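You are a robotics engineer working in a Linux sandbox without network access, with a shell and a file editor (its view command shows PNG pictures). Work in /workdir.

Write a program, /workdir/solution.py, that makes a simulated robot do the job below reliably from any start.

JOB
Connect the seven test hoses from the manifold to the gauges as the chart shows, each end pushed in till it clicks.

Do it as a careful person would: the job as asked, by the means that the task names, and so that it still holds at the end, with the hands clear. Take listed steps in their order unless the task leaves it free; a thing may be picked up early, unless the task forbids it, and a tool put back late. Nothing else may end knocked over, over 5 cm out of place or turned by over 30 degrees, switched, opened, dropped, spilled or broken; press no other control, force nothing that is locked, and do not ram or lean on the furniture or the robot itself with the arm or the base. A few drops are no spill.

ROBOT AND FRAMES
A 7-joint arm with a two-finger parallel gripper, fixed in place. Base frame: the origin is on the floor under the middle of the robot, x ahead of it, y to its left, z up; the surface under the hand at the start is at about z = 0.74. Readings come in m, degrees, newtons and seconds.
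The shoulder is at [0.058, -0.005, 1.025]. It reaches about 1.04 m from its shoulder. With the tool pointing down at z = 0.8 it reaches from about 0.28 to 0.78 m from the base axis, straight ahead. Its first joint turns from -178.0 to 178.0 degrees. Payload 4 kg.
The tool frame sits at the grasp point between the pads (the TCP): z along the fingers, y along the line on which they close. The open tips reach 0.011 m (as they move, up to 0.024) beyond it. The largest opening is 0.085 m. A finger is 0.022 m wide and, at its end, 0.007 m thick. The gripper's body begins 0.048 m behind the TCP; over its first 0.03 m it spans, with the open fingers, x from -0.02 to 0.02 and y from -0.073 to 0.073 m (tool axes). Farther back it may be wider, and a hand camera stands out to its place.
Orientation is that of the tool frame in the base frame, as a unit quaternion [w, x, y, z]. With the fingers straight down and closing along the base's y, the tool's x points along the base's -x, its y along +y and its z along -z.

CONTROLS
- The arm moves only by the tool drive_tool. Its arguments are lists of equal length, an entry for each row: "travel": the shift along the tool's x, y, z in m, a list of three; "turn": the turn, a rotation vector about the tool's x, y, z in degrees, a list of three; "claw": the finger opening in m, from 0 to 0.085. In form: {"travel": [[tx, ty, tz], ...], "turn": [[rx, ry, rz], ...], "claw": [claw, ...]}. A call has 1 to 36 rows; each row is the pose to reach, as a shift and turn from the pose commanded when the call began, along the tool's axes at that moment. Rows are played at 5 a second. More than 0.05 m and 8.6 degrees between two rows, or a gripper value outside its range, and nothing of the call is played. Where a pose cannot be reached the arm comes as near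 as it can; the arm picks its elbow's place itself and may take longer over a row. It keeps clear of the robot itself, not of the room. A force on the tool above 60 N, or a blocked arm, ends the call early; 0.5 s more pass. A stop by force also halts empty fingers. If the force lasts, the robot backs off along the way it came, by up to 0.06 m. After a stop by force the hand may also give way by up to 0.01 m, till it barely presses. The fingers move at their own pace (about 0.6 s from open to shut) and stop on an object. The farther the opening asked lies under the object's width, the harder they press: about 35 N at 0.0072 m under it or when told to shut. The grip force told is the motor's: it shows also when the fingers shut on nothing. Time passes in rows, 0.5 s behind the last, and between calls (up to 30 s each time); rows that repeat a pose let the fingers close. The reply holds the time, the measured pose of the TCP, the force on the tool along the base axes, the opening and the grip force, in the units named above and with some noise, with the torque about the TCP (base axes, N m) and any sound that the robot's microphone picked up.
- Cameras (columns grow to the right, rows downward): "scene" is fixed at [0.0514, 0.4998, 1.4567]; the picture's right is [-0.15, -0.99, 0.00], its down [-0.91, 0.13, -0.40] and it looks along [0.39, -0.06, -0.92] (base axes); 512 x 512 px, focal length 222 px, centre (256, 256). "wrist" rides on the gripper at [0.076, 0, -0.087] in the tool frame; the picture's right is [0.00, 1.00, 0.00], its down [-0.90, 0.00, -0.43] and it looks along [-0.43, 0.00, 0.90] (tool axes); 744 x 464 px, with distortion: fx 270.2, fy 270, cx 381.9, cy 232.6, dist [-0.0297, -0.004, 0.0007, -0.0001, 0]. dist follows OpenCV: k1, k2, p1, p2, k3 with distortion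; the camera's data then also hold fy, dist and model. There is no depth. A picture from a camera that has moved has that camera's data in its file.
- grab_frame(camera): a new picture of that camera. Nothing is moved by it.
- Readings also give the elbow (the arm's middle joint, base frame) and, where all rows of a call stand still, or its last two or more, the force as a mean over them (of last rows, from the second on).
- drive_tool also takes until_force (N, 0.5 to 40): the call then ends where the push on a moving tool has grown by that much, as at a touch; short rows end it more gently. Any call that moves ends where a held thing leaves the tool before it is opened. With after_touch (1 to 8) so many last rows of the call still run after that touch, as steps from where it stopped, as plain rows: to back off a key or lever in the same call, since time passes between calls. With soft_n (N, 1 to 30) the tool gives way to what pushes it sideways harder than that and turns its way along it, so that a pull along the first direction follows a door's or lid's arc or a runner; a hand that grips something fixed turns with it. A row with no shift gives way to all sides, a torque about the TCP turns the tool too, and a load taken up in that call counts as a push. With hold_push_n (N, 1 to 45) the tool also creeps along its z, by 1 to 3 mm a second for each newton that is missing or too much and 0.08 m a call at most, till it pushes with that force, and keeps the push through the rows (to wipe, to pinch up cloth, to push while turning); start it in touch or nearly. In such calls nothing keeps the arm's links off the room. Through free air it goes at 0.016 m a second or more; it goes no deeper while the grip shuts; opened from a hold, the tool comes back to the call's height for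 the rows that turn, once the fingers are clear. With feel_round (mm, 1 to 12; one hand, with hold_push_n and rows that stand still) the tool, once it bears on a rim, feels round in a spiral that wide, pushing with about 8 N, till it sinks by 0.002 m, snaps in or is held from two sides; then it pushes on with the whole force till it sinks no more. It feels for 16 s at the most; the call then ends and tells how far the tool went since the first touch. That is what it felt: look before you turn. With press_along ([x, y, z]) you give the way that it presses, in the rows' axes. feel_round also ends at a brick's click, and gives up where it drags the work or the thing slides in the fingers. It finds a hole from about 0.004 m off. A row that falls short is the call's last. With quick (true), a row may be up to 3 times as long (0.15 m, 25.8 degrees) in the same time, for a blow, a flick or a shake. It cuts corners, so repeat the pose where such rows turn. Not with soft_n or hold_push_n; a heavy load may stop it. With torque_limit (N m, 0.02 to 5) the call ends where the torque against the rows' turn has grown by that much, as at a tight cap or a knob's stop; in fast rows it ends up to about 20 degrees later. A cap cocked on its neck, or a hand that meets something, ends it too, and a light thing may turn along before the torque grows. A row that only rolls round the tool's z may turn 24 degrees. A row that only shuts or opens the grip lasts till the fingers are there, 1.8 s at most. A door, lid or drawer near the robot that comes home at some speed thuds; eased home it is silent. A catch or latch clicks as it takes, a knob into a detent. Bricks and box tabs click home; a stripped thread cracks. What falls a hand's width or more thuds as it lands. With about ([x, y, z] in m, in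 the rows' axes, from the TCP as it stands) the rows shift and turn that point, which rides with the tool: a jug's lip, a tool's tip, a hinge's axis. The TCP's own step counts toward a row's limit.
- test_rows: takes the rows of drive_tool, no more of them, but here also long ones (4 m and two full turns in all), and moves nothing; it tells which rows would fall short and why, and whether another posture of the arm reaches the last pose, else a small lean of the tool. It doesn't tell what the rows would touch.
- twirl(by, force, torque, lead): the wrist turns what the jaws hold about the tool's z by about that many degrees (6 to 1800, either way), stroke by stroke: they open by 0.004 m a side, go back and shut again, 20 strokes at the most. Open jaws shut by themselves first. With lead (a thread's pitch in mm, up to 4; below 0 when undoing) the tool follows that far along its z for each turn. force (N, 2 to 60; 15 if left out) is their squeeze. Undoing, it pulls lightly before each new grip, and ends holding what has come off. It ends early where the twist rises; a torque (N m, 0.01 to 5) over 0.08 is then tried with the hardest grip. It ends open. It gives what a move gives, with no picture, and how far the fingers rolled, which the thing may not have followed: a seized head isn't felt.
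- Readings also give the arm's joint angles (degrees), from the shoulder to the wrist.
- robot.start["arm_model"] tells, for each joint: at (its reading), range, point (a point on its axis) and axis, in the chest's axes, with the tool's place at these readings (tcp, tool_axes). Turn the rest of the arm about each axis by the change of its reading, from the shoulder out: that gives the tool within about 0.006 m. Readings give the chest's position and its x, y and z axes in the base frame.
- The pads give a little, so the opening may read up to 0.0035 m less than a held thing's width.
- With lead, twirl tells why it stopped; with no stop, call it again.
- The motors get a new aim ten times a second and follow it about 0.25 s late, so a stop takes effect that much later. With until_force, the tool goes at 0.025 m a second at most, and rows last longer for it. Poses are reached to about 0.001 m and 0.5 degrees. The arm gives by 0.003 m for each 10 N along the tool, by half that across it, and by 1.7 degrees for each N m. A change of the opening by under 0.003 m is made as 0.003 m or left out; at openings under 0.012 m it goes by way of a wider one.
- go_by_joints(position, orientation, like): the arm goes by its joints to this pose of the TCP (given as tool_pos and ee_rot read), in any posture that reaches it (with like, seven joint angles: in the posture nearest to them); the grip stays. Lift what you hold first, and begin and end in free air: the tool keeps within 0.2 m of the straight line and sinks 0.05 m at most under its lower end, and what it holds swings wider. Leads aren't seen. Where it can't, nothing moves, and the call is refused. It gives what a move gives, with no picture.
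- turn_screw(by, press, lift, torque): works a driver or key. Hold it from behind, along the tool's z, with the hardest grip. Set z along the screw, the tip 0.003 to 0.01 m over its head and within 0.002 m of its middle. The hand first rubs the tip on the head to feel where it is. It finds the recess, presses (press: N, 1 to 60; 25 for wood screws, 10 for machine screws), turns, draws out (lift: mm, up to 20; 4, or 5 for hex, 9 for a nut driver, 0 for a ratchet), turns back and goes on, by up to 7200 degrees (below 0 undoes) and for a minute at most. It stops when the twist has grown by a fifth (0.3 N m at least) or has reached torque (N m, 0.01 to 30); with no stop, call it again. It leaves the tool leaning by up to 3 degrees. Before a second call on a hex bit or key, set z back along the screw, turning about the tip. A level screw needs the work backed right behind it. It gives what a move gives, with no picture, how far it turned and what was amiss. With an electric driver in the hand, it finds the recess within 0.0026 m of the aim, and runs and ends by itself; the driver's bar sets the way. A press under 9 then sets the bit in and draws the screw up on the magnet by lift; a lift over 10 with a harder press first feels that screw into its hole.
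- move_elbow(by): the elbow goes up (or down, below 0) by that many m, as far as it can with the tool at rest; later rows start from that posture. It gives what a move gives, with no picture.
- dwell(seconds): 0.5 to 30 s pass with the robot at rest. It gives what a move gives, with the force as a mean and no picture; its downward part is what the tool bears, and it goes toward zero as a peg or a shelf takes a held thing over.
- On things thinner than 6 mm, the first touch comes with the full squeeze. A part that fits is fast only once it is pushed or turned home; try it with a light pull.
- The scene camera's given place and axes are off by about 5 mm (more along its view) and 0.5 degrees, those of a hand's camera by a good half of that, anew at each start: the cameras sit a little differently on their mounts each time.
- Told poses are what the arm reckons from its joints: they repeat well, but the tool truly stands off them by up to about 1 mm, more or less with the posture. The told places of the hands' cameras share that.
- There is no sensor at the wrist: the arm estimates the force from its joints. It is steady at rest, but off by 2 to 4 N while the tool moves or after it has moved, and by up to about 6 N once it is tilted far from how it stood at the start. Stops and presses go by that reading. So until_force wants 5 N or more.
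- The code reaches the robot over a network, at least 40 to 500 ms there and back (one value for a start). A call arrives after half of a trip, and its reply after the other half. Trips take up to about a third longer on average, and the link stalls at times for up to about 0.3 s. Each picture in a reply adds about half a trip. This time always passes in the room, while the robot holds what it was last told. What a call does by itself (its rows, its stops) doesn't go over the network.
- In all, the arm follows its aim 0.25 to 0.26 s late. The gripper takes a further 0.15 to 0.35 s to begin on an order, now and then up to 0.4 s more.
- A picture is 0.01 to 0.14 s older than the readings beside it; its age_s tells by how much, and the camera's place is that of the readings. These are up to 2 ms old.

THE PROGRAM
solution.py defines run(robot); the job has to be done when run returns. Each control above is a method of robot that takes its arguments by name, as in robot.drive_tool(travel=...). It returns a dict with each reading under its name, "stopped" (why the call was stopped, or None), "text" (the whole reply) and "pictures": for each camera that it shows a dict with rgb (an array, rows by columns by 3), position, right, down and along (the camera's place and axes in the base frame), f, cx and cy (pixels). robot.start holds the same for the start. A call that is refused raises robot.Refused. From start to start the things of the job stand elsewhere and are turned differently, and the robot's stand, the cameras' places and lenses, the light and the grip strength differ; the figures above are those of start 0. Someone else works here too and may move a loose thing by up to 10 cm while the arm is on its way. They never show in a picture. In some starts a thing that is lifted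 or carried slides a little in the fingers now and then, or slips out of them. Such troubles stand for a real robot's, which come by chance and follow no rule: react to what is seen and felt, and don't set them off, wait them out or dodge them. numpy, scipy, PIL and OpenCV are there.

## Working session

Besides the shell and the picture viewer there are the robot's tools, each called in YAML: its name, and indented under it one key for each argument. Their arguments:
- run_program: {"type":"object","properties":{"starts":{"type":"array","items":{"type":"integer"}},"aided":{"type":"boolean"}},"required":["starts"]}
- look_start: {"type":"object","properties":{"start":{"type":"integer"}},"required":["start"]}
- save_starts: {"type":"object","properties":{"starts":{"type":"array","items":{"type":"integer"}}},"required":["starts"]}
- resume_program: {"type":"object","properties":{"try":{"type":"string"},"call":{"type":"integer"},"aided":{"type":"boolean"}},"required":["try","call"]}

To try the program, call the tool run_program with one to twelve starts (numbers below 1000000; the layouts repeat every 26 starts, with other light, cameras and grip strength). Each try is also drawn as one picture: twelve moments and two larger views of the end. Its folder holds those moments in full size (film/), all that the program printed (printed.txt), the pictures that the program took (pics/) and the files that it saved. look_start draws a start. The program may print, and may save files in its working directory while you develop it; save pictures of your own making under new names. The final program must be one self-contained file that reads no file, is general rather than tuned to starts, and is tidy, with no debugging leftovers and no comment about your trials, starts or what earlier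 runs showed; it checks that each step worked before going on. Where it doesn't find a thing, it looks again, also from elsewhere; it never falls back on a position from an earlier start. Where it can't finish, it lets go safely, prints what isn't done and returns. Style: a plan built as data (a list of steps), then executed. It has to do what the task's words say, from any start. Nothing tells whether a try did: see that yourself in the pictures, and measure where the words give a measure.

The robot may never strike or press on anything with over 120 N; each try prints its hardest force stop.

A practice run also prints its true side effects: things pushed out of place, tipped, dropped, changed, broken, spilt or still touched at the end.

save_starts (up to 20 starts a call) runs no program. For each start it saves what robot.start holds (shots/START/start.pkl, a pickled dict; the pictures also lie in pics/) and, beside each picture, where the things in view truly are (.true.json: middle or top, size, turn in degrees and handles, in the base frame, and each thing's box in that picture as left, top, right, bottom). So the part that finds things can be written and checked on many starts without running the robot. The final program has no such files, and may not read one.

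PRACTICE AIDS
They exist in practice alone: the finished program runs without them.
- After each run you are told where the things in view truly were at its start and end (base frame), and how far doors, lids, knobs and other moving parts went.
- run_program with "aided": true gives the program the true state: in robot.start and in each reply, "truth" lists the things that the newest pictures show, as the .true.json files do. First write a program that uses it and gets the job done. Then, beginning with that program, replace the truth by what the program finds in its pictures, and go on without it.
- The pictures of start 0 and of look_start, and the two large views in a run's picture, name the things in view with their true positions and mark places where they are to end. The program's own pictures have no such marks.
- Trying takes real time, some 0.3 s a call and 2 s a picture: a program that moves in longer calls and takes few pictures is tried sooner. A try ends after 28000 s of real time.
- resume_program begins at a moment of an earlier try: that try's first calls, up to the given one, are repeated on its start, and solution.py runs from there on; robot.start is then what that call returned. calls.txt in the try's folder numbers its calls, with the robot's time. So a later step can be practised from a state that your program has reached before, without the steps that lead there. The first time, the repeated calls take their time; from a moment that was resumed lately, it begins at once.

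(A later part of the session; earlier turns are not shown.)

```bash
cd /workdir && cat dev/hooks.py dev/watches.py dev/full.py dev/t_tr.py mk.sh lg.sh; ls dev; python3 dev/t_sum.py 034_start{1,3,4,6,7,10,13,16,17,19,24,25}
```

```text
# ---- development hooks (not part of the final program)
import pickle as _pk, time as _tm, traceback as _tb
np.set_printoptions(suppress=True,linewidth=170,precision=4)
LOG=[]; _TXT=open('log.txt','w'); CALLS=[0]; JOB=[None]; STEP=[0]
def log(*a):
    _TXT.write(' '.join(str(x) for x in a)+'\n'); _TXT.flush()
def plain(x):
    if isinstance(x,Picture): return ('pic',getattr(x,'index',None))
    if isinstance(x,Bench): return ('bench',x.origin[0],x.origin[1],x.yaw)
    if isinstance(x,(tuple,list)): return [plain(y) for y in x]
    if isinstance(x,dict): return {k:plain(v) for k,v in x.items()}
    if isinstance(x,np.ndarray): return x.copy()
    return x if x is None or isinstance(x,(int,float,str,set,np.generic)) else str(type(x))
def rec(kind,**k):
    LOG.append(dict(kind=kind,call=CALLS[0],**plain(k)))
def dump(): _pk.dump(LOG,open('log.pkl','wb'))
class Counted:
    def __init__(s,r): s._r=r; s.start=r.start; s.Refused=r.Refused; s.truth=None; s.time=0
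    def __getattr__(s,n):
        f=getattr(s._r,n)
        def g(**k):
            CALLS[0]+=1
            try: r=f(**k)
            except s._r.Refused as e:
                log('!'+str(CALLS[0]),n,'REFUSED',str(e)[:300],LL(np.array(k.get('position',[0,0,0]))),np.round(k.get('like',[]))); raise
            if r.get('truth'): s.truth=r['truth']
            if 'joint angles' in r:
                s.time=r['time']
                extra=[l for l in r['text'].splitlines() if l.startswith('heard') or 'reach' in l or 'short' in l]
                like=('like',[int(a) for a in k['like']]) if 'like' in k and np.abs(np.array(k['like'])-r['joint angles']).max()>12 else ''
                odd=(r['stopped'] and 'until_force' not in k) or extra
                log(('!' if odd else '')+str(CALLS[0]),n[:5],r['time'],len(k.get('travel',[])),'q',[int(a) for a in r['joint angles']],LL(np.array(r['tool_pos'])),'F',r.get('mean force',r['wrist_force']),'o',r['opening'],r['grip_force'],r['stopped'] or '',extra or '',like)
                LOG.append(dict(kind='move',call=CALLS[0],n=n,time=r['time'],q=r['joint angles'],pose=tuple(read_pose(r)),F=r.get('mean force',r['wrist_force']),o=r['opening'],truth=[(t['name'],t['centre'],t.get('tilt')) for t in r.get('truth') or [] if 'hose' in t['name']]))
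            return r
        return g
def LB(p): return '(%.0f %.0f %.0f)'%tuple(np.array(p)*1000)
def LL(p):
    j=JOB[0]
    return '(%.1f %.1f %.1f)'%tuple(j.mover.room.bench.local(p)*1000) if j and j.mover.room else str(p)
def PL(pl):
    b=JOB[0].mover.room.bench; w=pl.way@b.axes
    return '%s az%.0f el%.0f s%.2f'%(LL(pl.centre),np.degrees(np.arctan2(w[1],w[0])),np.degrees(np.arcsin(w[2])),pl.score)
def HH(h): return '%s pitch %.1f yaw %.1f %.2f'%((h.centre*1000).round(1),np.degrees(np.arctan2(h.way[0],h.way[2])),np.degrees(h.way[1]),h.score)
def TT(colour,near=None,r=0.08):
    j=JOB[0]; near=j.arm.pose.p if near is None else near
    T=[t for t in (j.arm.robot.truth or []) if t['name']==f'{colour} hose plug']
    return ' '.join('T%s tilt %s'%(LL(np.array(t['centre'])),t.get('tilt')) for t in T if np.linalg.norm(t['centre']-near)<r)
_look=Arm.look
def _look2(self,camera='wrist'):
    p=_look(self,camera); p.index=CALLS[0]
    rec('pic',index=p.index,camera=camera,tool=p.tool,opening=self.opening,mount=self.mount.copy(),balance=self.balance.copy(),truth=getattr(self.robot,'truth',None),pose=self.pose)
    log(CALLS[0],'PIC',camera)
    return p
Arm.look=_look2
def state(j):
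    a=j.arm; room=j.mover.room
    return dict(step=STEP[0],mount=a.mount,balance=a.balance,eyes=np.array(a.eyes),eye=a.eye,aim=a.aim,claw=a.claw,clicks=a.clicks,
      reply={k:v for k,v in a.reply.items() if k not in('pictures','truth')},bench=room and room.bench,hoses=room and room.hoses,seated=room and room.seated,colour=j.hand.colour,held=j.hand.held,along=j.hand.along,curl=j.hand.curl,far_end=j.hand.far_end,bends=room and room.bends,squints=list(j.hand.squints),pops=a.pops,
      extra={k:v for k,v in vars(j).items() if isinstance(v,(int,float,list,dict,set,str))})
def un_hose(h): return Hose(h[0],h[1],[Plug(*p) for p in h[2]])
def restore(j,s):
    a=j.arm; a.mount,a.balance,a.eyes,a.eye,a.aim,a.claw,a.clicks=s['mount'],s['balance'],list(s['eyes']),Pose(*s['eye']),Pose(*s['aim']),s['claw'],s['clicks']
    a.reply=s['reply']; room=j.mover.room=Room(Bench(*s['bench'][1:]))
    room.hoses={c:un_hose(h) for c,h in s['hoses'].items()}; room.seated=dict(s['seated'])
    j.hand.along=s.get('along'); j.hand.curl=s.get('curl',0); j.hand.far_end=s['far_end'] if 'far_end' in s else s.get('far_part') and s['far_part'][0][0]; room.bends=dict(s.get('bends') or {p:np.zeros(3) for p in room.seated}); j.hand.squints=list(s.get('squints',[0.0])); a.pops=s.get('pops',0); j.hand.colour=s['colour']; j.hand.held=s['held'] and Plug(*s['held']); vars(j).update(s['extra'])
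def watch(name,owner=None,say=None,keep=False,before=None):
    f=getattr(owner,name) if owner else globals()[name]
    def g(*a,**k):
        b=a[1:] if owner else a
        if keep: rec('state',at=name,args=b,state=state(JOB[0]))
        if before: log('>',CALLS[0],name,before(*a,**k))
        t=_tm.process_time()
        try: r=f(*a,**k)
        except Setback as e:
            log('<',CALLS[0],name,'SETBACK',e); raise
        t=_tm.process_time()-t
        rec(name,args=b,kw=k,result=r,cpu=t)
        if say: log('<',CALLS[0],name,'%.1fs'%t,say(r,*a,**k))
        return r
    setattr(owner,name,g) if owner else globals().__setitem__(name,g)
def GG(c): return 'none' if c.handle is None else 'cost %.1f %s tilt %.0f roll %.0f depth %.1f claw %.0f flip %d'%(c.cost,PL(c.handle),np.degrees(c.grasp.tilt),np.degrees(c.grasp.roll),c.grasp.depth*1000,c.grasp.claw*1000,c.grasp.flip)
def HO(h): return 'none' if not h else 'r%.2f '%(rating(h) if h.seen is not None else 0)+' | '.join(PL(p) for p in h.plugs)
def AZ(v):
    w=v@JOB[0].mover.room.bench.axes; return '%.0f'%np.degrees(np.arctan2(w[1],w[0]))
watch('find_hose'); watch('calibrate',say=lambda r,*a:str(r[1]*1000)); watch('follow_hose'); watch('free_ends',Finder,lambda r,s,P,c,p:' || '.join('%.2f sn%.2f %s'%(end_rating(h),h.seen.mean(),' '.join(PL(q) for q in h.plugs)) for h in r))
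watch('fit_held',say=lambda r,*a:HH(r)+' from '+HH(a[1])+' '+TH(a[0].tool)+' M'+LL(in_base(r,a[0].tool).centre))
def TH(P=None):
    j=JOB[0]; P=P or j.arm.pose
    T=[t for t in (j.arm.robot.truth or []) if t['name']==f'{j.hand.colour} hose plug' and np.linalg.norm(t['centre']-P.p)<0.05]
    return ' '.join('T%s tilt %s tool%s'%(LL(np.array(t['centre'])),t.get('tilt'),(P.R.T@(t['centre']-P.p)*1000).round(1)) for t in T)
watch('survey',Finder,lambda r,*a:''.join('\n     %s %s'%(c,HO(h)) for c,h in r.items()))
watch('locate',Finder,lambda r,s,c:'%s %d pics %s %s'%(c,len(r),HO(s.room.hoses[c]),TT(c,r=9)),keep=True)
watch('plug_grasp',Handler,lambda r,*a:GG(r),keep=True); watch('hose_grasp',Handler,lambda r,*a:GG(r)+' along %s'%r.along)
watch('pick',Handler,lambda r,s,*a:'o %.4f curl %.1f '%(s.arm.opening,s.curl)+HH(s.held)+' '+TH(),keep=True)
watch('resting_place',Handler,lambda r,s,*a:PL(r))
watch('holds_well',Plugger,lambda r,s,*a:str(r),keep=True); watch('find_pulled_plugs',Finder,lambda r,s:str(s.room.seated))
watch('lay_down',Handler,keep=True); watch('comb',Handler,keep=True); watch('combing_line',Handler,lambda r,s:LL(r[0].p)+LL(r[0].p+r[1]))
watch('first_port',Plugger,lambda r,s,*a:PORTS[r[0]]+' lean '+AZ(r[1])+' land '+LB(r[2]),keep=True); watch('lean_toward',Plugger,lambda r,s,p,*a:PORTS[p]+' lean '+AZ(r),keep=True)
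watch('press_again',Plugger,lambda r,s,p,*a:PORTS[p]+' '+TT(s.room.seated[p],s.bench.ports[p],0.03),keep=True,before=lambda s,p,*a:PORTS[p]+' '+TT(s.room.seated[p],s.bench.ports[p],0.03))
watch('plug_rises',say=lambda r,P,pl:'%d pics '%len(P)+' '.join('%.1f/%.2f'%(a*1000,b) for a,b in zip(*r))); watch('doubtful_plugs',Finder,lambda r,s:str([PORTS[p] for p in s.room.seated])+str([PORTS[p] for p in r]),keep=True)
watch('glide',Arm)
watch('port_shift',Plugger,lambda r,s,p,k,l:'%.1f %.1f n%d'%(r@l*1000,r@np.cross(UP,l)*1000,len(s.squints)))
watch('enter',Plugger,lambda r,s,p,l:'depth %.1f '%(s.depth(p)*1000)+HH(s.held)+' '+TH(),keep=True); watch('sweep',Plugger,lambda *a:'')
watch('push',Plugger,lambda r,s,p,*a,**k:'%s depth %.1f '%(r,s.depth(p)*1000)+TT(s.colour))
watch('carry',Handler,before=lambda s,stops,*a:' '.join(LB(t.place)+'h'*t.hanging for t in stops)); watch('connections',Job,lambda r,s:str({c:s.room.hindering(c) for c in CHART if s.room.hindering(c)})+' '+' '.join(t.title.split()[-2] for t in r[:-2:4]))
watch('seat',Plugger,keep=True); watch('leave',Plugger,keep=True); watch('recover',Job,lambda *a:'',keep=True)
_perform=Job.perform
def _perform2(self,step):
    rec('state',at='step',args=[step.title],state=state(self)); dump()
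    log('=====',CALLS[0],'t=%.0f'%self.arm.robot.time,step.title)
    ok=_perform(self,step); STEP[0]+=1
    if not ok: log('===== FAILED',step.title)
    return ok
Job.perform=_perform2
_init=Job.__init__
def _init2(self,robot):
    _init(self,robot); JOB[0]=self
Job.__init__=_init2
def print(*a): log('PRINT',*a)
def revive(robot,name,call,at=None):
    import glob,builtins
    d=f'/workdir/runs/{name}'
    L=_pk.load(open(d+'/log.pkl','rb')); s=[e for e in L if e['kind']=='state' and e['call']==call and at in(None,e['at'])][0]
    st,sight=[e for e in L if e['kind']=='origin'][0]['data']
    c=Counted(robot); c.start=st
    j=Job.__new__(Job); mv=Arm.move; lk=Arm.look
    Arm.move=lambda *a,**k:None
    def fake_look(self,*a):
        p=Picture(st['pictures']['wrist']); p.tool=read_pose(st); p.hide_fingers(READY); return p
    Arm.look=fake_look; j.__init__(c); Arm.move=mv; Arm.look=lk
    restore(j,s['state']); CALLS[0]=call; STEP[0]=s['state']['step']; c.time=s['state']['reply']['time']
    LOG.append(dict(kind='origin',call=call,data=(st,None)))
    return j,s
def guarded(f):
    import builtins
    try: f()
    except Exception:
        log(_tb.format_exc()); builtins.print('EXC',_tb.format_exc().splitlines()[-1])
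    finally:
        j=JOB[0]
        if j and j.mover.room: rec('state',at='end',args=[],state=state(j)); builtins.print('seated',len(j.mover.room.seated),'t',j.arm.robot.time,'calls',CALLS[0])
        dump()
def origin(robot):
    st={k:v for k,v in robot.start.items() if k!='truth'}; st['pictures']={'wrist':st['pictures']['wrist']}
    LOG.append(dict(kind='origin',call=0,data=(st,None)))
class Enough(Exception): pass
_p3=Job.perform
def _perform3(self,step):
    if STEP[0]>=globals().get('LIMIT',99) or self.arm.robot.time>globals().get('TMAX',9999): raise Enough()
    ok=_p3(self,step)
    if not ok and globals().get('STOP',0): raise Enough()
    return ok
Job.perform=_perform3
_run=run
def run(robot):
    origin(robot)
    def go():
        try: _run(Counted(robot))
        except Enough: pass
    guarded(go)
exec(open('/workdir/dev/common.py').read())
import re
for arg in sys.argv[1:]:
    n,a,z=arg.split(':'); a,z=int(a),int(z); R=Run(n if '_' in n else os.environ.get('RUN','034')+'_start'+n)
    L=R.log; b=un_bench(R.of('state')[-1]['state']['bench']); last={}; notes={}
    for l in open(R.dir+'/log.txt'):
        m=re.match(r'([<>]|=====) (\d+) (.*)',l)
        if m and not re.match('free_ends|port_shift|holds_well|fit_held',m[3]): notes.setdefault(int(m[2]),[]).append(re.sub(r' \d+\.\ds','',m[3])[:110])
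        m=re.match(r'!(\d+) .*?o [\d.]+ [\d.]+ (.*)',l)
        if m: notes.setdefault(int(m[1]),[]).insert(0,'!!'+re.sub('; the commanded.*one','',m[2]).strip()[:90])
        m=re.match(r'(\d+) .*as was asked',l)
        if m: notes.setdefault(int(m[1]),[]).insert(0,'*')
    M={m['call']:m for m in L if m['kind']=='move'}; print('---',arg)
    for c in range(0,z+1):
        out=''
        if c in M:
            m=M[c]; ch=[]
            for nm,p,t in m['truth']:
                q=b.local(np.array(p))*1000; key=nm[:3]+('~' if 'test' in nm else ''); old=last.setdefault(key,[])
                if not any(np.linalg.norm(q-o)<(12 if 'test' in nm else 2.2) for o in old) and ('test' in nm or np.linalg.norm(p-m['pose'][0])>0.035 or m['o']>0.02): ch.append('%s(%.0f %.0f %.0f)'%(key,*q)+('' if t is None else 't%d'%t))
            for key in {nm[:3]+('~' if 'test' in nm else '') for nm,p,t in m['truth']}:
                new=[b.local(np.array(p))*1000 for nm,p,t in m['truth'] if nm[:3]+('~' if 'test' in nm else '')==key]
                last[key]=[next((o for o in last[key] if np.linalg.norm(q-o)<(12 if '~' in key else 2.2)),q) for q in new]+(last[key][:1] if len(new)==1 and '~' not in key else [])
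            out='%d %s (%.0f %.0f %.0f) F(%.0f %.0f %.0f) o%.1f %s'%(c,m['n'][0],*b.local(m['pose'][0])*1000,*np.array(m['F'])@b.axes,m['o']*1000,' '.join(ch))
        if c>=a and (out or c in notes): print(out or c,*['| '+x for x in notes.get(c,[])])
#!/bin/bash
cd /workdir; if [ -z "$1" ]; then cat src/*.py > solution.py; else (cat src/*.py dev/hooks.py dev/watches.py; echo "$2"; cat dev/$1.py) > solution.py; fi; python3 -m py_compile solution.py
#!/bin/bash
# lg.sh RUN from to [width] [all]
d=/workdir/runs/$1; [ -d $d ] || d=$(ls -d /workdir/runs/$1*|tail -1)
f="PIC|^[0-9]+ (drive|go_by|dwell)"; [ -n "$5" ] && f="PIC"
awk -v a=${2:-0} -v b=${3:-99999} '{s=$0; sub(/^[^0-9]*/,"",s); if ($0!~/^PRINT|^  |FAILED/) n=s+0; if(n>=a&&n<=b) print}' $d/log.txt | grep -vE "$f" | cut -c1-${4:-190}
common.py
e1_old.txt
fake.py
full.py
hooks.py
lab.py
resume17.py
rod.py
short.py
sub.py
survey1.py
t.py
t_audit.py
t_block.py
t_cal.py
t_cross.py
t_ends.py
t_far.py
t_fit.py
t_free.py
t_g17.py
t_hang.py
t_held.py
t_held2.py
t_high.py
t_high2.py
t_hole.py
t_hose.py
t_l2.py
t_land.py
t_land2.py
t_lean.py
t_lean2.py
t_lean3.py
t_line.py
t_peck.py
t_pitch.py
t_pk.py
t_pk2.py
t_ports.py
t_push.py
t_replay.py
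t_rod.py
t_slide.py
t_sq.py
t_stats.py
t_sum.py
t_survey.py
t_time.py
t_tr.py
t_traj.py
t_why.py
t_y8.py
t_z.py
v_black.py
v_crop.py
v_hand.py
v_held.py
v_lay.py
v_over.py
v_pics.py
v_top.py
v_true.py
watches.py
x1.py
x2.py
x3.py
x4.py
x5.py
x6.py
x7.py
start1  ; 
  whi@33  P(249,-128 az173 c0.0 t56) E^170>(259,-19) //  P(205,23 az-27 c2.2 t10) lay(285,12) P(228,20 az-16 c0.2 t45) INLE^-30  E^-130 ; 
  bla@159  P(253,74 az178 c0.2 t45) G^-50>(-67,-73) //  P(-14,-85 az-178 c1.2 t45) RETU^180 !  G^-30 POP ! G^-40 ; 
  yel@274  P(274,171 az167 c0.4 t45) C^-110>(-221,123) //  P(-202,104 az166 c2.0 t35) lay(-269,86) P(-244,75 az166 c0.0 t56) TOOL^170  C^170 ;  ! H !
  ora@504  P(-285,-10 az11 c1.8 t35) F^-130>(285,91) //  P(257,40 az46 c1.5 t45) PILO^-170  F^-130 ; 
  red@606  P(160,-84 az155 c1.3 t45) A^-90>(-343,56) //  P(-359,45 az99 c0.5 t45) RELI^-170  A^-90 ; 
  gre@707  P(-256,131 az28 c1.7 t45) D^-120>(202,-74) //  P(182,-74 az-55 c0.8 t35) LOW^-160  D^-50 ; 
  blu@808  P(-194,-28 az17 c0.4 t45) B^-100>(-276,108) //  P(-162,78 az-180 c2.1 t35) HIGH^-150 ! POP H comb P(-291,22 az-138 c0.0 t56) HIGH^-160  B^-100
  check@976 t2269  ; 
  whi@996  ! ! ! ! ! ! //  ! ! ! ! ! ! ! !
start3  ; 
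  whi@33  P(188,-79 az-173 c0.1 t56) E^-140>(253,-56) //  ! ! H comb P(197,-54 az-75 c1.2 t35) INLE^-30  E^170 ; 
  bla@168  P(226,67 az-163 c0.2 t45) G^-50>(-67,-73) //  P(-32,-106 az-116 c0.3 t45) RETU^180  G^-10 ; 
  yel@274  H lay(270,90) ! P(204,223 az110 c0.1 t56) C^-120>(-253,56) //  H comb H comb P(21,39 az102 c2.4 t0) lay(-285,13) H comb ! H comb P(-181,45 az94 c2.4 t0) lay(-277,62) P(-249,45 az140 c1.5 t35) TOOL^-150  C^170 ; 
  ora@534  P(-194,112 az-2 c0.8 t35) lay(-420,-30) P(-421,-30 az-174 c0.0 t56) F^-60>(-112,-73) //  P(-92,-87 az-137 c0.2 t45) PILO^180  F^-50 ; 
  red@666  P(222,-21 az175 c0.0 t56) A^-100>(-330,91) //  P(-307,91 az172 c0.2 t45) RELI^180  A^170 ; 
  gre@771  P(-209,193 az7 c1.8 t35) lay(-240,210) P(-244,207 az59 c0.0 t56) D^-130>(195,-91) //  P(168,-87 az-51 c0.8 t45) LOW^180  D^-130 ; 
  blu@894  P(-183,-51 az-7 c0.9 t45) B^-110>(-266,123) //  P(-186,84 az173 c2.1 t20) lay(-314,-86) P(-233,-24 az-137 c0.9 t45) HIGH^-170  B^-110
  check@1019 t2461 
start4  ; 
  yel@33  P(241,173 az-157 c2.2 t10) lay(270,180) P(274,181 az-160 c2.4 t0) lay(240,150) P(242,152 az-175 c1.5 t45) C^-130>(157,-73) //  P(106,-91 az-71 c0.4 t56) TOOL^-30  C^180 ; 
  ora@181  P(-124,-96 az12 c0.9 t45) F^-50>(242,152) //  P(227,126 az34 c0.0 t56) PILO^180  F^-50 ;  P(230,35 az-178 c1.3 t45) lay(240,150)
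  red@302  P(209,76 az132 c0.0 t56) A^180>(67,-73) //  P(50,-83 az-47 c0.5 t45) RELI^-170 ! P(33,-78 az-54 c0.7 t45) RELI^-170  A^-90 ; 
  bla@422  P(442,92 az15 c0.0 t56) G^-50>(287,152) //  P(210,107 az13 c0.8 t35) RETU^-0  G^-50 ; 
  whi@517  P(246,-94 az-151 c0.2 t56) E^-130>(253,-56) //  P(204,-1 az-39 c1.6 t35) INLE^-30  E^-120 ; 
  gre@624  P(-214,145 az0 c2.4 t0) lay(240,120) ! P(-213,143 az4 c2.4 t0) lay(420,-30) P(419,-27 az-29 c0.0 t56) D^-120>(202,-73) //  P(146,-84 az-53 c0.8 t35) lay(214,-109) P(199,-106 az-34 c1.2 t35) LOW^-160  D^-110 ; 
  blu@789  P(-265,-78 az-11 c1.6 t35) B^-100>(-276,107) //  P(-191,76 az-157 c0.1 t56) HIGH^-160  B^-100
  check@892 t2297 
start6  ; 
  whi@33  P(284,-93 az-168 c0.2 t45) E^-40>(-157,-74) //  P(-85,-116 az-166 c1.0 t56) INLE^-30  E^-140 ; 
  bla@137  P(211,3 az-169 c0.2 t45) G^-50>(-67,-74) //  P(-27,-88 az-118 c0.2 t45) RETU^-160  G^-20 ; 
  yel@238  ! ! H lay(390,-30) P(369,-92 az-117 c3.0 t10) lay(360,-60) P(358,-62 az7 c0.0 t56) C^-120>(150,-91) //  P(128,-63 az-46 c0.4 t45) TOOL^-160  C^-120 ; 
  ora@400  P(-245,31 az-26 c2.4 t0) lay(420,-60) P(419,-56 az-44 c0.2 t45) F^-120>(302,37) //  P(311,-41 az17 c0.1 t56) PILO^-160  F^-50 ; 
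  red@528  P(153,-129 az172 c0.1 t56) A^-140>(51,-107) //  ! ! H comb ! P(-76,-41 az-15 c2.5 t56) RELI^-150  A^-110 ; 
  gre@720  P(-269,143 az88 c0.0 t56) D^-120>(195,-91) //  P(218,-93 az-7 c0.2 t45) LOW^-150  D^-120 ; 
  blu@828  P(-188,-96 az3 c0.7 t45) B^-80>(-298,-56) //  P(-118,-59 az-155 c0.5 t45) HIGH^-140  B^-110
  check@931 t2128 
start7  ; 
  whi@33  P(264,-134 az-169 c0.0 t56) E^-40>(-157,-73) //  P(-103,-87 az-176 c1.2 t45) INLE^-30  E^170 ; 
  bla@129  P(181,82 az161 c0.0 t56) G^-60>(300,138) //  P(214,69 az18 c0.9 t35) RETU^-150  G^-10 ; 
  yel@225  P(256,182 az-151 c2.4 t0) lay(240,180) P(240,181 az136 c0.0 t56) C^-120>(-231,108) //  P(-202,97 az-173 c0.0 t56) TOOL^170  C^170 ; 
  ora@357  P(-286,27 az-10 c2.1 t20) lay(-420,150) P(-192,86 az39 c0.2 t56) F^-80>(266,123) //  P(217,89 az19 c0.8 t35) PILO^-150  F^-60 ; 
  red@479  P(255,-25 az167 c0.0 t56) A^-110>(-330,91) //  P(-302,94 az172 c0.2 t45) RELI^180  A^180 ; 
  gre@579  P(-281,138 az-24 c2.4 t0) lay(240,150) P(239,150 az136 c0.0 t56) D^-120>(202,-74) //  P(189,-62 az-65 c0.6 t45) LOW^-170  D^-120 ; 
  blu@700  P(-268,-111 az-30 c1.5 t35) B^-110>(-266,123) //  P(-171,64 az161 c2.4 t0) lay(-314,-86) P(-237,-34 az-113 c0.0 t56) HIGH^-170  B^-110
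  check@819 t1852 
start10  ; 
  whi@33  P(240,-49 az-178 c0.9 t56) E^-150>(253,56) //  P(146,58 az-6 c2.4 t0) lay(242,31) ! H comb P(214,39 az-16 c0.0 t56) INLE^-30  E^180 ; 
  bla@167  P(272,91 az-143 c1.2 t35) lay(240,120) P(239,120 az143 c0.0 t56) G^-50>(321,108) //  P(164,72 az34 c1.6 t35) RETU^-150  G^-20 ; 
  yel@288  P(262,160 az-159 c1.6 t35) lay(270,150) P(268,150 az136 c0.0 t56) C^-110>(-240,91) ! P(427,212 az74 c0.3 t56) TOOL^-130>(257,167) //  P(228,141 az33 c2.1 t20) lay(282,168) P(264,160 az37 c1.3 t35) C^170 ! lay(285,143) ! H comb P(285,36 az-150 c0.8 t35) C^170  TOOL^170 ; 
  ora@508  P(-214,-3 az13 c0.8 t45) F^-0>(-105,-91) POP ! lay(240,120) P(358,125 az60 c0.0 t56) F^-120>(285,91) //  ! ! H comb P(304,20 az75 c1.3 t45) PILO^180  F^-30 ; 
  red@736  P(140,-94 az-155 c0.3 t56) A^-90>(-337,74) ! P(160,-125 az-139 c0.6 t56) A^-90>(-337,74) //  P(-306,85 az172 c0.2 t45) RELI^180  A^180 ; 
  gre@853  P(-241,195 az-5 c2.7 t0) lay(-210,180) P(-210,180 az71 c0.1 t56) D^-120>(202,-74) //  P(160,-85 az-61 c0.9 t35) lay(214,-109) P(200,-94 az-48 c0.2 t45) LOW^-170  D^-120 ; 
  blu@998  P(-123,-91 az8 c1.1 t56) B^-100>(-285,91) //  P(-176,40 az170 c2.2 t10) lay(-314,-86) P(-258,-34 az-134 c0.0 t56) HIGH^-170  B^-90
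  check@1117 t2792  ; 
  bla@1136  //  P(226,-18 az-77 c0.3 t56) G^-40  RETU^10
  check@1202 t2984 
start13  ; 
  bla@33  P(164,47 az-156 c1.0 t45) G^-50>(-67,-74) //  P(-27,-90 az176 c1.1 t45) RETU^-180  G^-160 ; 
  whi@140  P(130,-60 az162 c0.3 t45) E^-140>(253,-55) //  H comb P(285,-81 az-25 c0.2 t45) INLE^-30  E^-140 ; 
  yel@255  P(277,165 az165 c0.2 t45) C^-120>(-240,91) //  P(-189,98 az167 c2.2 t10) lay(-259,109) P(-228,88 az163 c0.0 t56) TOOL^170  C^170 ; 
  ora@377  P(-216,10 az-7 c0.6 t45) F^-60>(266,124) //  P(228,108 az6 c0.2 t45) PILO^-180  F^-50 ; 
  red@476  P(281,-21 az-171 c0.2 t45) A^-110>(-311,123) //  P(-323,92 az173 c0.2 t45) RELI^-180  A^170 ; 
  gre@587  P(-232,146 az-29 c2.2 t10) lay(-240,210) P(-241,209 az46 c0.1 t56) D^-120>(202,-73) //  P(185,-61 az-65 c0.9 t35) lay(214,-109) P(214,-108 az-48 c0.4 t45) LOW^-180  D^-130 ; 
  blu@722  P(-174,-89 az-13 c1.0 t45) B^-110>(-266,123) //  P(-171,55 az160 c2.1 t20) lay(-314,-86) P(-166,-67 az-73 c1.5 t35) HIGH^-160  B^-110
  check@843 t1976 
start16  ; 
  whi@33  P(250,-78 az166 c0.0 t56) E^-140>(257,-37) //  H comb ! POP P(94,55 az34 c0.2 t45) INLE^-30  ; 
  bla@147  P(214,33 az163 c0.0 t56) G^-50>(-67,-73) //  P(-25,-97 az178 c1.4 t45) RETU^180  G^-40 ; 
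  yel@244  P(268,164 az169 c1.0 t45) C^-110>(-259,19) //  P(-206,35 az-164 c1.6 t35) lay(-282,-37) P(-216,-9 az-145 c0.8 t35) TOOL^-150  C^-150 ; 
  ora@361  P(-189,92 az33 c0.0 t56) F^-140>(298,-56) ! P(-219,129 az94 c1.7 t56) F^-140>(298,-56) //  P(276,-120 az-4 c0.6 t45) PILO^180  F^-60 ; 
  red@492  P(150,-92 az149 c0.4 t45) A^180>(67,-74) //  P(66,-78 az-49 c0.2 t45) RELI^-170  A^-140 ; 
  gre@595  P(-234,198 az-24 c2.5 t-10) lay(-420,-60) P(-420,-59 az-132 c0.0 t56) D^-120>(202,-74) //  P(163,-76 az-44 c0.2 t45) LOW^-160  D^-110 ; 
  blu@773  P(-145,-106 az17 c0.0 t56) B^-80>(-298,-56) //  H comb P(-176,-38 az-180 c2.4 t0) lay(-304,-109) P(-225,-66 az-161 c1.3 t45) HIGH^-160  B^-100
  check@928 t2049  D^-110 ; 
  whi@990  //  ! H comb H comb H comb P(269,-45 az-88 c1.0 t35) E^-120 ! H comb ! H comb ! P(163,-71 az-149 c1.3 t35) E^-120 ! lay(286,-57) H comb POP ! ! !
start17  ; 
  whi@33  P(138,-106 az-168 c0.0 t56) E^-20>(-150,-90) //  P(-93,-97 az-175 c1.0 t56) INLE^-30 ! lay(264,-99) P(237,-81 az-58 c0.4 t56) INLE^-30  E^-140 ; 
  bla@206  P(297,53 az-162 c0.2 t45) G^-120>(337,72) //  P(321,80 az24 c0.2 t45) RETU^-150  G^10 ; 
  yel@311  P(211,160 az164 c0.0 t56) C^-130>(149,-92) //  H comb POP ! P(14,-73 az93 c1.3 t56) C^-140>(149,-92) P(124,-72 az-11 c1.6 t35) TOOL^-150  C^-140 ; 
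  ora@531  H lay(390,30) P(486,32 az-5 c0.0 t56) F^-110>(267,122) //  P(196,25 az62 c2.2 t10) lay(309,-99) ! POP ! ! P(206,56 az62 c1.9 t35) lay(297,-121) ! POP ! ! ! !  ; 
  red@751  P(230,-32 az160 c1.3 t56) A^-130>(59,-92) ! P(217,-30 az165 c0.5 t45) A^-130>(59,-92) //  P(88,-98 az-30 c0.8 t35) lay(84,-99) P(88,-97 az-11 c0.0 t56) RELI^-130  A^-130 ; 
  gre@888  H lay(360,30) P(269,134 az106 c0.3 t56) D^-90>(-195,-90) //  P(-43,-48 az-69 c0.2 t45) LOW^-130  D^-100 ; 
  blu@1023  P(-262,-85 az-35 c3.3 t-10) lay(240,-60) P(479,167 az56 c1.1 t56) B^-120>(104,-92) //  ! P(108,-89 az36 c0.5 t45) HIGH^-120  B^-90
  check@1183 t2659  ; 
  bla@1201  ! P(226,-27 az-23 c2.2 t10) lay(420,150) P(424,150 az41 c0.7 t45) G^-120>(349,18) //  P(322,-48 az27 c0.2 t45) RETU^10 ! lay(364,73) P(308,44 az-10 c0.0 t56) RETU^-0 POP ! lay(364,73) H comb P(327,-71 az-92 c1.6 t35) RETU^10
start19  ; 
  whi@33  P(218,-83 az178 c0.0 t56) E^180>(253,-56) //  P(226,-33 az-46 c1.8 t45) INLE^-30  E^180 ; 
  bla@131  P(218,132 az-177 c1.0 t45) G^-50>(-67,-73) //  P(-30,-102 az179 c0.8 t35) RETU^-150  G^0 ; 
  yel@232  P(214,212 az-177 c2.8 t10) lay(240,210) P(240,203 az92 c0.3 t56) C^-30>(-253,-56) //  P(-237,-53 az-136 c0.8 t35) TOOL^-150  C^-170 ; 
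  ora@394  P(-236,6 az6 c2.2 t10) lay(240,210) P(242,206 az125 c0.0 t56) F^-120>(292,-74) //  P(262,-58 az-54 c0.9 t45) PILO^-160 ! lay(277,-72) P(267,-70 az-8 c0.2 t45) PILO^-160 ! lay(277,-72) H comb H comb H comb H comb ! ! H comb P(63,-55 az111 c1.1 t45) PILO^-160  F^-120 ; 
  red@911  P(263,-6 az-179 c0.1 t56) A^-90>(-349,-19) //  P(-311,-3 az-152 c0.2 t45) RELI^-150  A^-90 ; 
  gre@1015  P(-192,119 az21 c2.7 t10) lay(240,210) P(240,212 az133 c0.0 t56) D^-120>(202,-74) //  P(155,-76 az-58 c0.7 t45) LOW^-150  D^-110 ; 
  blu@1137  P(-255,-125 az28 c1.3 t35) B^-100>(-292,-73)
start24  ; 
  whi@33  P(262,-90 az152 c0.0 t56) E^-140>(247,-73) //  P(226,-55 az-49 c0.6 t45) INLE^-30  E^-140 ; 
  bla@143  ! ! ! ! ! H lay(270,-60) P(420,-26 az22 c0.3 t45) G^-130>(337,-73) //  ! P(258,-55 az34 c1.5 t45) RETU^-170  G^-10 ; 
  yel@339  P(246,160 az151 c1.0 t45) C^-70>(-260,-0) //  P(-234,-32 az-142 c0.2 t45) TOOL^-160  C^-160 ; 
  ora@452  P(-238,32 az-9 c2.4 t0) lay(360,-60) P(187,-25 az101 c4.4 t45) F^-100>(292,-73) ! lay(240,210) P(376,-28 az-37 c0.2 t45) F^-100>(298,-56) //  P(119,-56 az-43 c0.9 t45) PILO^-160  F^-50 ; 
  red@687  P(190,17 az-86 c1.2 t35) A^-140>(60,-91) //  P(80,-94 az-5 c0.0 t56) RELI^-150  A^-150 ; 
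  gre@791  P(-220,115 az-16 c3.0 t-10) lay(420,-60) P(422,-56 az-36 c0.0 t56) D^-120>(195,-91) //  P(150,-67 az-40 c0.8 t35) LOW^-150  D^-120 ; 
  blu@918  P(-148,-95 az-22 c0.8 t35) lay(240,210) P(238,213 az128 c0.0 t56) B^-120>(105,-91) //  P(50,-56 az-50 c0.8 t35) HIGH^-140  B^-110
  check@1047 t2315 
start25  ; 
  whi@33  P(278,-92 az162 c0.2 t45) E^-150>(247,-73) //  P(220,-11 az-42 c1.3 t56) INLE^-30  E^180 ; 
  bla@127  P(223,61 az178 c0.0 t56) RETU^180>(292,57) //  P(262,80 az-60 c1.7 t45) G^-40  RETU^170 ; 
  yel@222  P(193,228 az122 c0.3 t45) C^-130>(-240,90) //  P(-191,89 az176 c2.1 t20) lay(-284,-26) P(-232,-7 az-155 c3.2 t45) TOOL^180 ! lay(-284,-26) H comb P(-202,-14 az-112 c0.0 t56) TOOL^170  C^180 ; 
  ora@501  P(-242,19 az-5 c0.2 t45) F^0>(-96,-108) POP ! lay(240,120) P(372,-105 az-68 c0.2 t45) F^-30>(-104,-92) ! lay(240,120) H ! P(273,124 az126 c0.0 t56) F^-30>(-112,-74) //  P(-48,-123 az-116 c1.4 t35) PILO^-150  F^-30 ; 
  red@753  P(162,-98 az-144 c0.7 t56) A^-110>(-343,55) //  P(-314,46 az-176 c0.2 t45) RELI^170  A^180 ; 
  gre@855  P(-238,130 az4 c0.4 t45) D^-130>(202,-73) //  P(173,-150 az-67 c0.6 t45) LOW^180  D^-140 ; 
  blu@959  P(-256,-115 az13 c0.0 t56) HIGH^170>(-242,-57) //  P(-225,-39 az-143 c0.6 t45) B^-120  HIGH^180
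  check@1052 t2332  ; 
  bla@1071  //  H comb P(295,22 az-22 c0.8 t35) G^-40  RETU^10
  check@1159 t2583 
```

```bash
cd /workdir && export OMP_NUM_THREADS=1 OPENBLAS_NUM_THREADS=1 && python3 dev/t_tr.py 19:518:560 25:385:412 | cut -c1-200
```

```text
--- 19:518:560
518 d (-5 127 92) F(-9 7 23) o9.2 
519 d (-5 126 92) F(-8 8 23) o9.2 
520 d (-5 126 92) F(-7 8 24) o9.2 
521 d (-6 127 92) F(-6 3 25) o9.2 
522 d (-6 127 92) F(-5 2 25) o9.2 
523 d (-6 128 94) F(1 3 3) o9.2  | push False depth 10.3 
524 d (-7 128 91) F(1 3 3) o21.6 
525 d (-7 129 98) F(-1 2 0) o21.6 
526 d (-7 128 98) F(-0 1 1) o9.2 
527 d (-7 128 98) F(-0 1 1) o9.2 
528 d (-7 128 98) F(0 2 6) o9.2 
529 d (-7 128 98) F(0 1 12) o9.2 
530 d (-7 128 97) F(-0 1 16) o9.2 
531 d (-7 127 96) F(-1 1 19) o9.2 
532 d (-7 128 96) F(-1 1 22) o9.2 
533 d (-7 127 95) F(-2 0 23) o9.2 
534 d (-7 128 95) F(-3 1 23) o9.2 
535 d (-5 129 94) F(-5 -0 24) o9.2 
536 d (-5 128 94) F(-3 1 24) o9.2 
537 d (-7 127 94) F(1 1 23) o9.2 
538 d (-8 127 94) F(1 1 25) o9.2 
539 d (-8 127 94) F(2 2 25) o9.2 
540 d (-8 127 94) F(3 3 25) o9.2 
541 d (-8 127 94) F(3 3 25) o9.2 
542 d (-8 127 94) F(4 3 24) o9.2 
543 d (-8 127 94) F(2 5 25) o9.2 
544 d (-8 127 94) F(2 5 25) o9.2 
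545 d (-8 126 94) F(-1 5 24) o9.2 
546 d (-8 126 93) F(-2 7 24) o9.2 
547 d (-8 126 93) F(-3 6 25) o9.2 
548 d (-8 126 93) F(-4 8 25) o9.2 
549 d (-7 126 94) F(-5 8 25) o9.2 
550 d (-7 126 94) F(-6 7 25) o9.2 
551 d (-7 126 94) F(-7 7 25) o9.2 
552 d (-7 126 94) F(-6 3 25) o9.2 
553 d (-7 127 94) F(-6 -1 25) o9.2 
554 d (-7 127 94) F(-6 -4 26) o9.2 
555 d (-7 128 94) F(-6 -6 26) o9.2 
556 d (-5 129 93) F(-7 -4 25) o9.2 
557 d (-4 129 94) F(-9 -3 23) o8.8 
558 d (-4 129 94) F(-10 -4 25) o8.8 
559 d (-4 129 95) F(2 1 4) o8.8  | push False depth 9.6  | seat SETBACK the plug did not click in port PILOT
560 d (-7 129 128) F(1 2 0) o8.8  | resting_place (276.7 -71.8 7.5) az4 el0 s1.00 | carry (-0 131 200) (31 85 275) (90 -20 295) (165 -72 260) (239 -80 160)
--- 25:385:412
385 d (37 130 93) F(3 -5 25) o8.8 
386 d (37 130 93) F(5 -4 25) o8.8 
387 d (37 130 92) F(7 -4 26) o8.8 
388 d (37 130 92) F(8 -4 25) o8.8 yel(42 130 57)t5
389 d (36 130 92) F(10 -3 26) o8.8 
390 d (36 130 92) F(10 -3 26) o8.8 
391 d (36 130 92) F(12 -3 26) o8.8 
392 d (36 130 92) F(13 -3 26) o8.8 
393 d (36 130 92) F(9 -4 27) o8.8 
394 d (37 130 92) F(6 -3 25) o8.8 
395 d (37 130 92) F(4 -4 26) o8.8 
396 d (37 130 92) F(-0 -5 28) o8.8 
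397 d (38 130 92) F(-3 -5 26) o8.8 
398 d (39 130 92) F(-5 -5 25) o9.2 
399 d (39 130 92) F(-5 -5 26) o9.2 
400 d (40 130 92) F(-6 -5 26) o9.2 
401 d (40 130 92) F(-4 -4 26) o9.2 
402 d (39 130 92) F(-2 -2 25) o9.2 
403 d (39 129 92) F(-1 -1 27) o9.2 
404 d (39 129 92) F(0 1 24) o9.2 
405 d (38 129 92) F(1 -2 27) o9.2 
406 d (38 130 92) F(1 -4 28) o9.2 
407 d (38 130 92) F(1 -5 26) o9.2 
408 d (38 130 92) F(1 -7 26) o9.2 
409 d (38 131 92) F(1 -8 27) o9.2 
410 d (37 131 92) F(5 -7 26) o9.2 
411 d (38 130 94) F(1 -4 8) o9.2  | push False depth 10.5 T(43.3 130.4 60.0) tilt 3 | seat SETBACK the plug did not click in port TOOL
412 d (38 130 127) F(-1 -3 1) o9.2 whi~(57 102 83) | resting_place (-283.6 -26.2 7.5) az-149 el0 s1.00 | carry (45 130 200) (14 85 275) (-45 -20 295) (-140 -60 260) (-236 -80 160)
```

```bash
cd /workdir && export OMP_NUM_THREADS=1 OPENBLAS_NUM_THREADS=1 && python3 dev/t_tr.py 19:462:500 | cut -c1-200; ./lg.sh 034_start19 455 480 220; ./lg.sh 034_start25 335 412 220
```

```text
--- 19:462:500
462 g (280 -71 193) F(0 0 0) o29.6 
463 | locate orange 2 pics r1.67 (261.7 -58.4 9.5) az-54 el-7 s0.80  | plug_grasp cost 0.9 (261.7 -58.4 9.5) az-54 el-7 s0.80 tilt 45 roll 0 depth 0.0 claw 28 flip 1
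464 g (257 -52 90) F(-0 3 -1) o29.6 
466 d (257 -51 54) F(-0 1 0) o29.6 
467 d (257 -51 29) F(-1 0 -0) o29.6 
468 d (257 -51 30) F(-1 0 -0) o16.8  | pick o 0.0168 curl -0.0 [-5.   0.3 21.4] pitch 44.7 yaw 0.0 0.80  | lean_toward PILOT lean -160 | carry (228 -80 160) (159 -60 260) (90 -20 295) (-5 71 275) (-56
469 d (219 -70 178) F(-0 2 -2) o16.8 ora~(164 -19 114)
470 d (144 -63 276) F(-1 2 -0) o16.8 ora~(141 -40 179)
471 d (72 -25 307) F(0 2 2) o16.8 ora~(117 -17 213)
472 d (-17 49 287) F(0 1 2) o16.8 ora~(67 44 210)
473 d (-72 103 213) F(2 2 0) o16.8 ora~(31 76 160)
474 d (-75 104 120) F(0 4 4) o16.8 ora~(29 82 105)
475 d (-74 105 90) F(-1 2 2) o16.8 ora~(33 81 91)
476 d (-17 125 90) F(-1 2 1) o16.8 ora~(52 85 90)
478 d (-17 125 86) F(-2 4 -0) o16.8 
479 d (-17 125 86) F(-2 4 -0) o16.8 
480 d (-18 124 78) F(-0 3 2) o16.8  | *
481 d (-18 124 75) F(-1 1 8) o16.8  | enter depth 2.9 [-5.2 -0.2 21.3] pitch 44.9 yaw 0.9 0.68 
482 d (-17 124 76) F(-1 3 4) o16.8 
483 d (-18 124 75) F(-1 1 8) o16.8 
484 d (-18 124 73) F(1 2 10) o16.8 
485 d (-18 124 72) F(1 3 10) o16.8 
486 d (-18 124 72) F(1 2 13) o16.8 
487 d (-18 124 72) F(0 4 4) o16.8  | push False depth 6.3 
488 d (-18 124 72) F(0 3 3) o22.4 
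489 d (-8 128 98) F(-1 2 2) o22.4 
490 d (-7 128 98) F(0 2 2) o9.2 
491 d (-7 128 98) F(0 2 2) o9.2 
492 d (-7 128 98) F(-0 0 7) o9.2 
493 d (-7 128 98) F(-1 0 12) o9.2 
494 d (-7 128 97) F(-1 1 15) o9.2 
495 d (-7 128 97) F(-0 1 19) o9.2 
496 d (-6 128 96) F(1 2 21) o9.2 
497 d (-6 128 94) F(1 2 21) o9.2 
498 d (-6 127 94) F(0 2 22) o9.2 
499 d (-6 127 94) F(1 1 23) o9.2 
500 d (-7 128 94) F(3 -0 24) o9.2 
< 455 push 0.0s True depth 12.3 
===== 459 t=1175 plug in both ends of the orange hose
< 463 free_ends 1.8s 0.81 sn0.56 (61.1 96.8 31.5) az30 el21 s0.46 || 1.17 sn0.44 (261.7 -58.4 9.5) az-54 el-7 s0.80 || 0.00 sn0.56 
< 463 locate 4.0s orange 2 pics r1.67 (261.7 -58.4 9.5) az-54 el-7 s0.80 
< 463 plug_grasp 0.2s cost 0.9 (261.7 -58.4 9.5) az-54 el-7 s0.80 tilt 45 roll 0 depth 0.0 claw 28 flip 1
< 468 pick 0.4s o 0.0168 curl -0.0 [-5.   0.3 21.4] pitch 44.7 yaw 0.0 0.80 
< 468 holds_well 0.1s True
< 468 lean_toward 0.1s PILOT lean -160
> 468 carry (228 -80 160) (159 -60 260) (90 -20 295) (-5 71 275) (-56 109 200)
< 477 fit_held 0.3s [-5.2 -0.3 21.3] pitch 44.9 yaw 0.9 0.68 from [-5.   0.3 21.4] pitch 44.7 yaw 0.0 0.80  M(0.3 130.2 78.4)
< 477 port_shift 0.0s -0.0 0.1 n8
< 339 push 0.0s False depth 7.6 T(44.3 130.4 60.0) tilt 1
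< 375 push 0.1s False depth 12.1 T(43.3 130.4 58.0) tilt 4
< 411 push 0.1s False depth 10.5 T(43.3 130.4 60.0) tilt 3
< 411 seat SETBACK the plug did not click in port TOOL
PRINT plug in both ends of the yellow hose: the plug did not click in port TOOL
< 412 resting_place 0.5s (-283.6 -26.2 7.5) az-149 el0 s1.00
> 412 carry (45 130 200) (14 85 275) (-45 -20 295) (-140 -60 260) (-236 -80 160)
```

```bash
cd /workdir && cat dev/common.py dev/v_pics.py dev/v_crop.py dev/v_held.py; ls runs/034_start19 runs/034_start19/film | head -40
```

```text
import glob, json, pickle, sys, time, os
for _f in sorted(glob.glob('/workdir/src/*.py')):
    exec(compile(open(_f).read(), _f, 'exec'))
def load(png):
    d=json.load(open(png[:-4]+'.json')); d['rgb']=cv2.imread(png)[...,::-1].copy()
    return Picture(d)
def pics(run,cam='wrist'): return [load(f) for f in sorted(glob.glob(f'/workdir/runs/{run}/pics/*_{cam}.png'))]
def save(name,img): cv2.imwrite(f'/workdir/v/{name}.png',np.clip(img,0,255).astype(np.uint8)[...,::-1] if img.ndim==3 else np.clip(img,0,255).astype(np.uint8))
def grid(ims,n):
    h=max(i.shape[0] for i in ims); w=max(i.shape[1] for i in ims)
    ims=[np.pad(i,((0,h-i.shape[0]),(0,w-i.shape[1]),(0,0))) for i in ims]
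    ims+= [np.zeros_like(ims[0])]*(-len(ims)%n)
    return np.vstack([np.hstack(ims[i:i+n]) for i in range(0,len(ims),n)])
S14=(0,2,6,12,14,15,17,18,20,23,24,25)
def cal14(s):
    o,yaw,m=pickle.load(open('/workdir/cal14.pkl','rb'))[s]
    P=pics(f'014_start{s}')[1:]
    for p in P: p.remount(m)
    return Bench(o[0],o[1],yaw),m,P
def truth(s):
    T=[]
    for c in ('scene','wrist'):
        for t in json.load(open(f'/workdir/shots/{s%26}/pics/000_{c}.true.json'))['things']:
            if not any(t['name']==u['name'] and t['centre']==u['centre'] for u in T): T.append(t)
    return T
EYE=Pose(np.array([0.076,0,-0.087]),np.array([[0,-0.9026,-0.4305],[1,0,0],[0,-0.4305,0.9026]]))
def tool_of(p,eye=EYE):
    R=p.told.R@eye.R.T
    return Pose(p.told.p-R@eye.p,R)
def prep14(s):
    b,m,P=cal14(s)
    g=lattice(b.world([0,0.05,0.003]),b.ex,b.ey,0.42,0.1,0.004)
    im=sample(P[0].rgb,P[0].project(g)); grey=np.median(im[abs(b.local(g)[...,0])>0.2],0)
    for k,p in enumerate(P):
        p.rgb*=grey.mean()/grey
        p.tool=tool_of(p); p.hide_fingers(0.085 if k<8 else (0.03,0.017,0,0)[k-8])
    return b,m,P
def draw_plug(img,p,pl,col=(255,0,255),z=1):
    side=unit(np.cross(pl.way,pl.centre-p.position))
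    prof=[(-25,4.4),(-13,4.4),(-13,6),(-9,6),(-8.2,8.4),(12.2,8.4),(13,3.5),(25,3.5)]
    pts=np.array([pl.centre+(s*pl.way+r*side)/1000 for s,r in prof+[(s,-r) for s,r in prof[::-1]]])
    cv2.polylines(img,[((p.project(pts)+0.5)*z*16-8).astype(np.int32)],True,col,1,cv2.LINE_AA,4)
np.set_printoptions(suppress=True,linewidth=170,precision=4)
def tri(obs):
    A=np.zeros((3,3));b=np.zeros(3)
    for c,uv in obs:
        d=c.rays(np.array(uv,float))[0]; M=np.eye(3)-np.outer(d,d); A+=M; b+=M@c.position
    return np.linalg.solve(A,b)
COL=dict(red=(255,0,0),orange=(255,140,0),yellow=(255,255,0),green=(0,255,0),blue=(0,120,255),white=(255,0,255),black=(0,255,255))
class Run:
    def __init__(s,name):
        s.dir=sorted(glob.glob(f'/workdir/runs/{name}*'))[-1] if not os.path.isdir(f'/workdir/runs/{name}') else f'/workdir/runs/{name}'
        s.log=pickle.load(open(s.dir+'/log.pkl','rb')); s.meta={e['index']:e for e in s.log if e['kind']=='pic'}
        s.files=sorted(glob.glob(s.dir+'/pics/*.png'),key=lambda f:int(os.path.basename(f).split('_')[0])); s.cache={}
        s.files=[f for f in s.files if not os.path.basename(f).startswith('000')]
        s.file=dict(zip(sorted(s.meta),s.files[-len(s.meta):] if len(s.files)>=len(s.meta) else s.files))
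    def pic(s,i):
        if isinstance(i,(tuple,list)): i=i[1]
        if i not in s.cache:
            e=s.meta[i]; p=load(s.file[i]); p.index=i
            if e['camera']=='wrist':
                p.tool=Pose(*e['tool']); p.rgb*=e['balance']; p.remount(e['mount']); p.hide_fingers(e['opening'])
            if len(s.cache)>25: s.cache.clear()
            s.cache[i]=p
        return s.cache[i]
    def of(s,kind): return [e for e in s.log if e['kind']==kind]
def un_hose(h): return Hose(h[0],h[1],[Plug(*p) for p in h[2]])
def un_bench(b): return Bench(*b[1:])
def draw_hose(img,p,h,c,z=1):
    cv2.polylines(img,[((p.project(h.points)+0.5)*z*16-8).astype(np.int32)],False,COL[c],1,cv2.LINE_AA,4)
    for pl in h.plugs: draw_plug(img,p,pl,COL[c],z)
def u8(p): return np.ascontiguousarray(np.clip(p.rgb,0,255).astype(np.uint8))
# v_pics.py RUN cols scale idx...
exec(open('/workdir/dev/common.py').read())
R=Run(sys.argv[1]); ims=[]
for i in sys.argv[4:]:
    p=R.pic(int(i)); im=cv2.resize(u8(p),None,fx=float(sys.argv[3]),fy=float(sys.argv[3]),interpolation=cv2.INTER_AREA); cv2.putText(im,i,(5,20),0,0.7,(255,0,255),2); ims.append(im)
save('m',grid(ims,int(sys.argv[2])))
exec(open('/workdir/dev/common.py').read())
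ims=[]; RR={}
for a in sys.argv[1:]:
    n,c=a.split(':'); R=RR.setdefault(n,None) or Run(n); RR[n]=R; p=R.pic(int(c)); im=u8(p)[130:390,250:510][::-1,::-1].copy(); cv2.putText(im,a[9:],(3,15),0,0.5,(255,0,255),2); ims.append(im)
save('m',grid(ims,6))
exec(open('/workdir/dev/common.py').read())
ims=[]
for a in sys.argv[1:]:
    n,c=a.split(':'); R=Run(n); e=[e for e in R.of('fit_held') if e['call']==int(c)][0]; p=R.pic(e['args'][0] if e['args'][0][0]=='pic' else e['args'][0][0]); h=Plug(*e['result']); z=4
    uv=p.project(in_base(h,p.tool).centre).round().astype(int); im=cv2.resize(u8(p),None,fx=z,fy=z,interpolation=cv2.INTER_CUBIC); raw=im.copy(); draw_plug(im,p,in_base(h,p.tool),z=z)
    for i in (raw,im): ims.append(np.clip(255*(i[(uv[1]-70)*z:(uv[1]+60)*z,(uv[0]-32)*z:(uv[0]+32)*z]/255.)**0.7,0,255))
save('m',grid(ims,6))
runs/034_start19:
calls.txt
film
film.png
log.pkl
log.txt
pics
printed.txt
solution.py

runs/034_start19/film:
00_0s.png
01_71s.png
02_152s.png
03_279s.png
04_442s.png
05_693s.png
06_1011s.png
07_1264s.png
08_1559s.png
09_2025s.png
10_2494s.png
11_3022s.png
```

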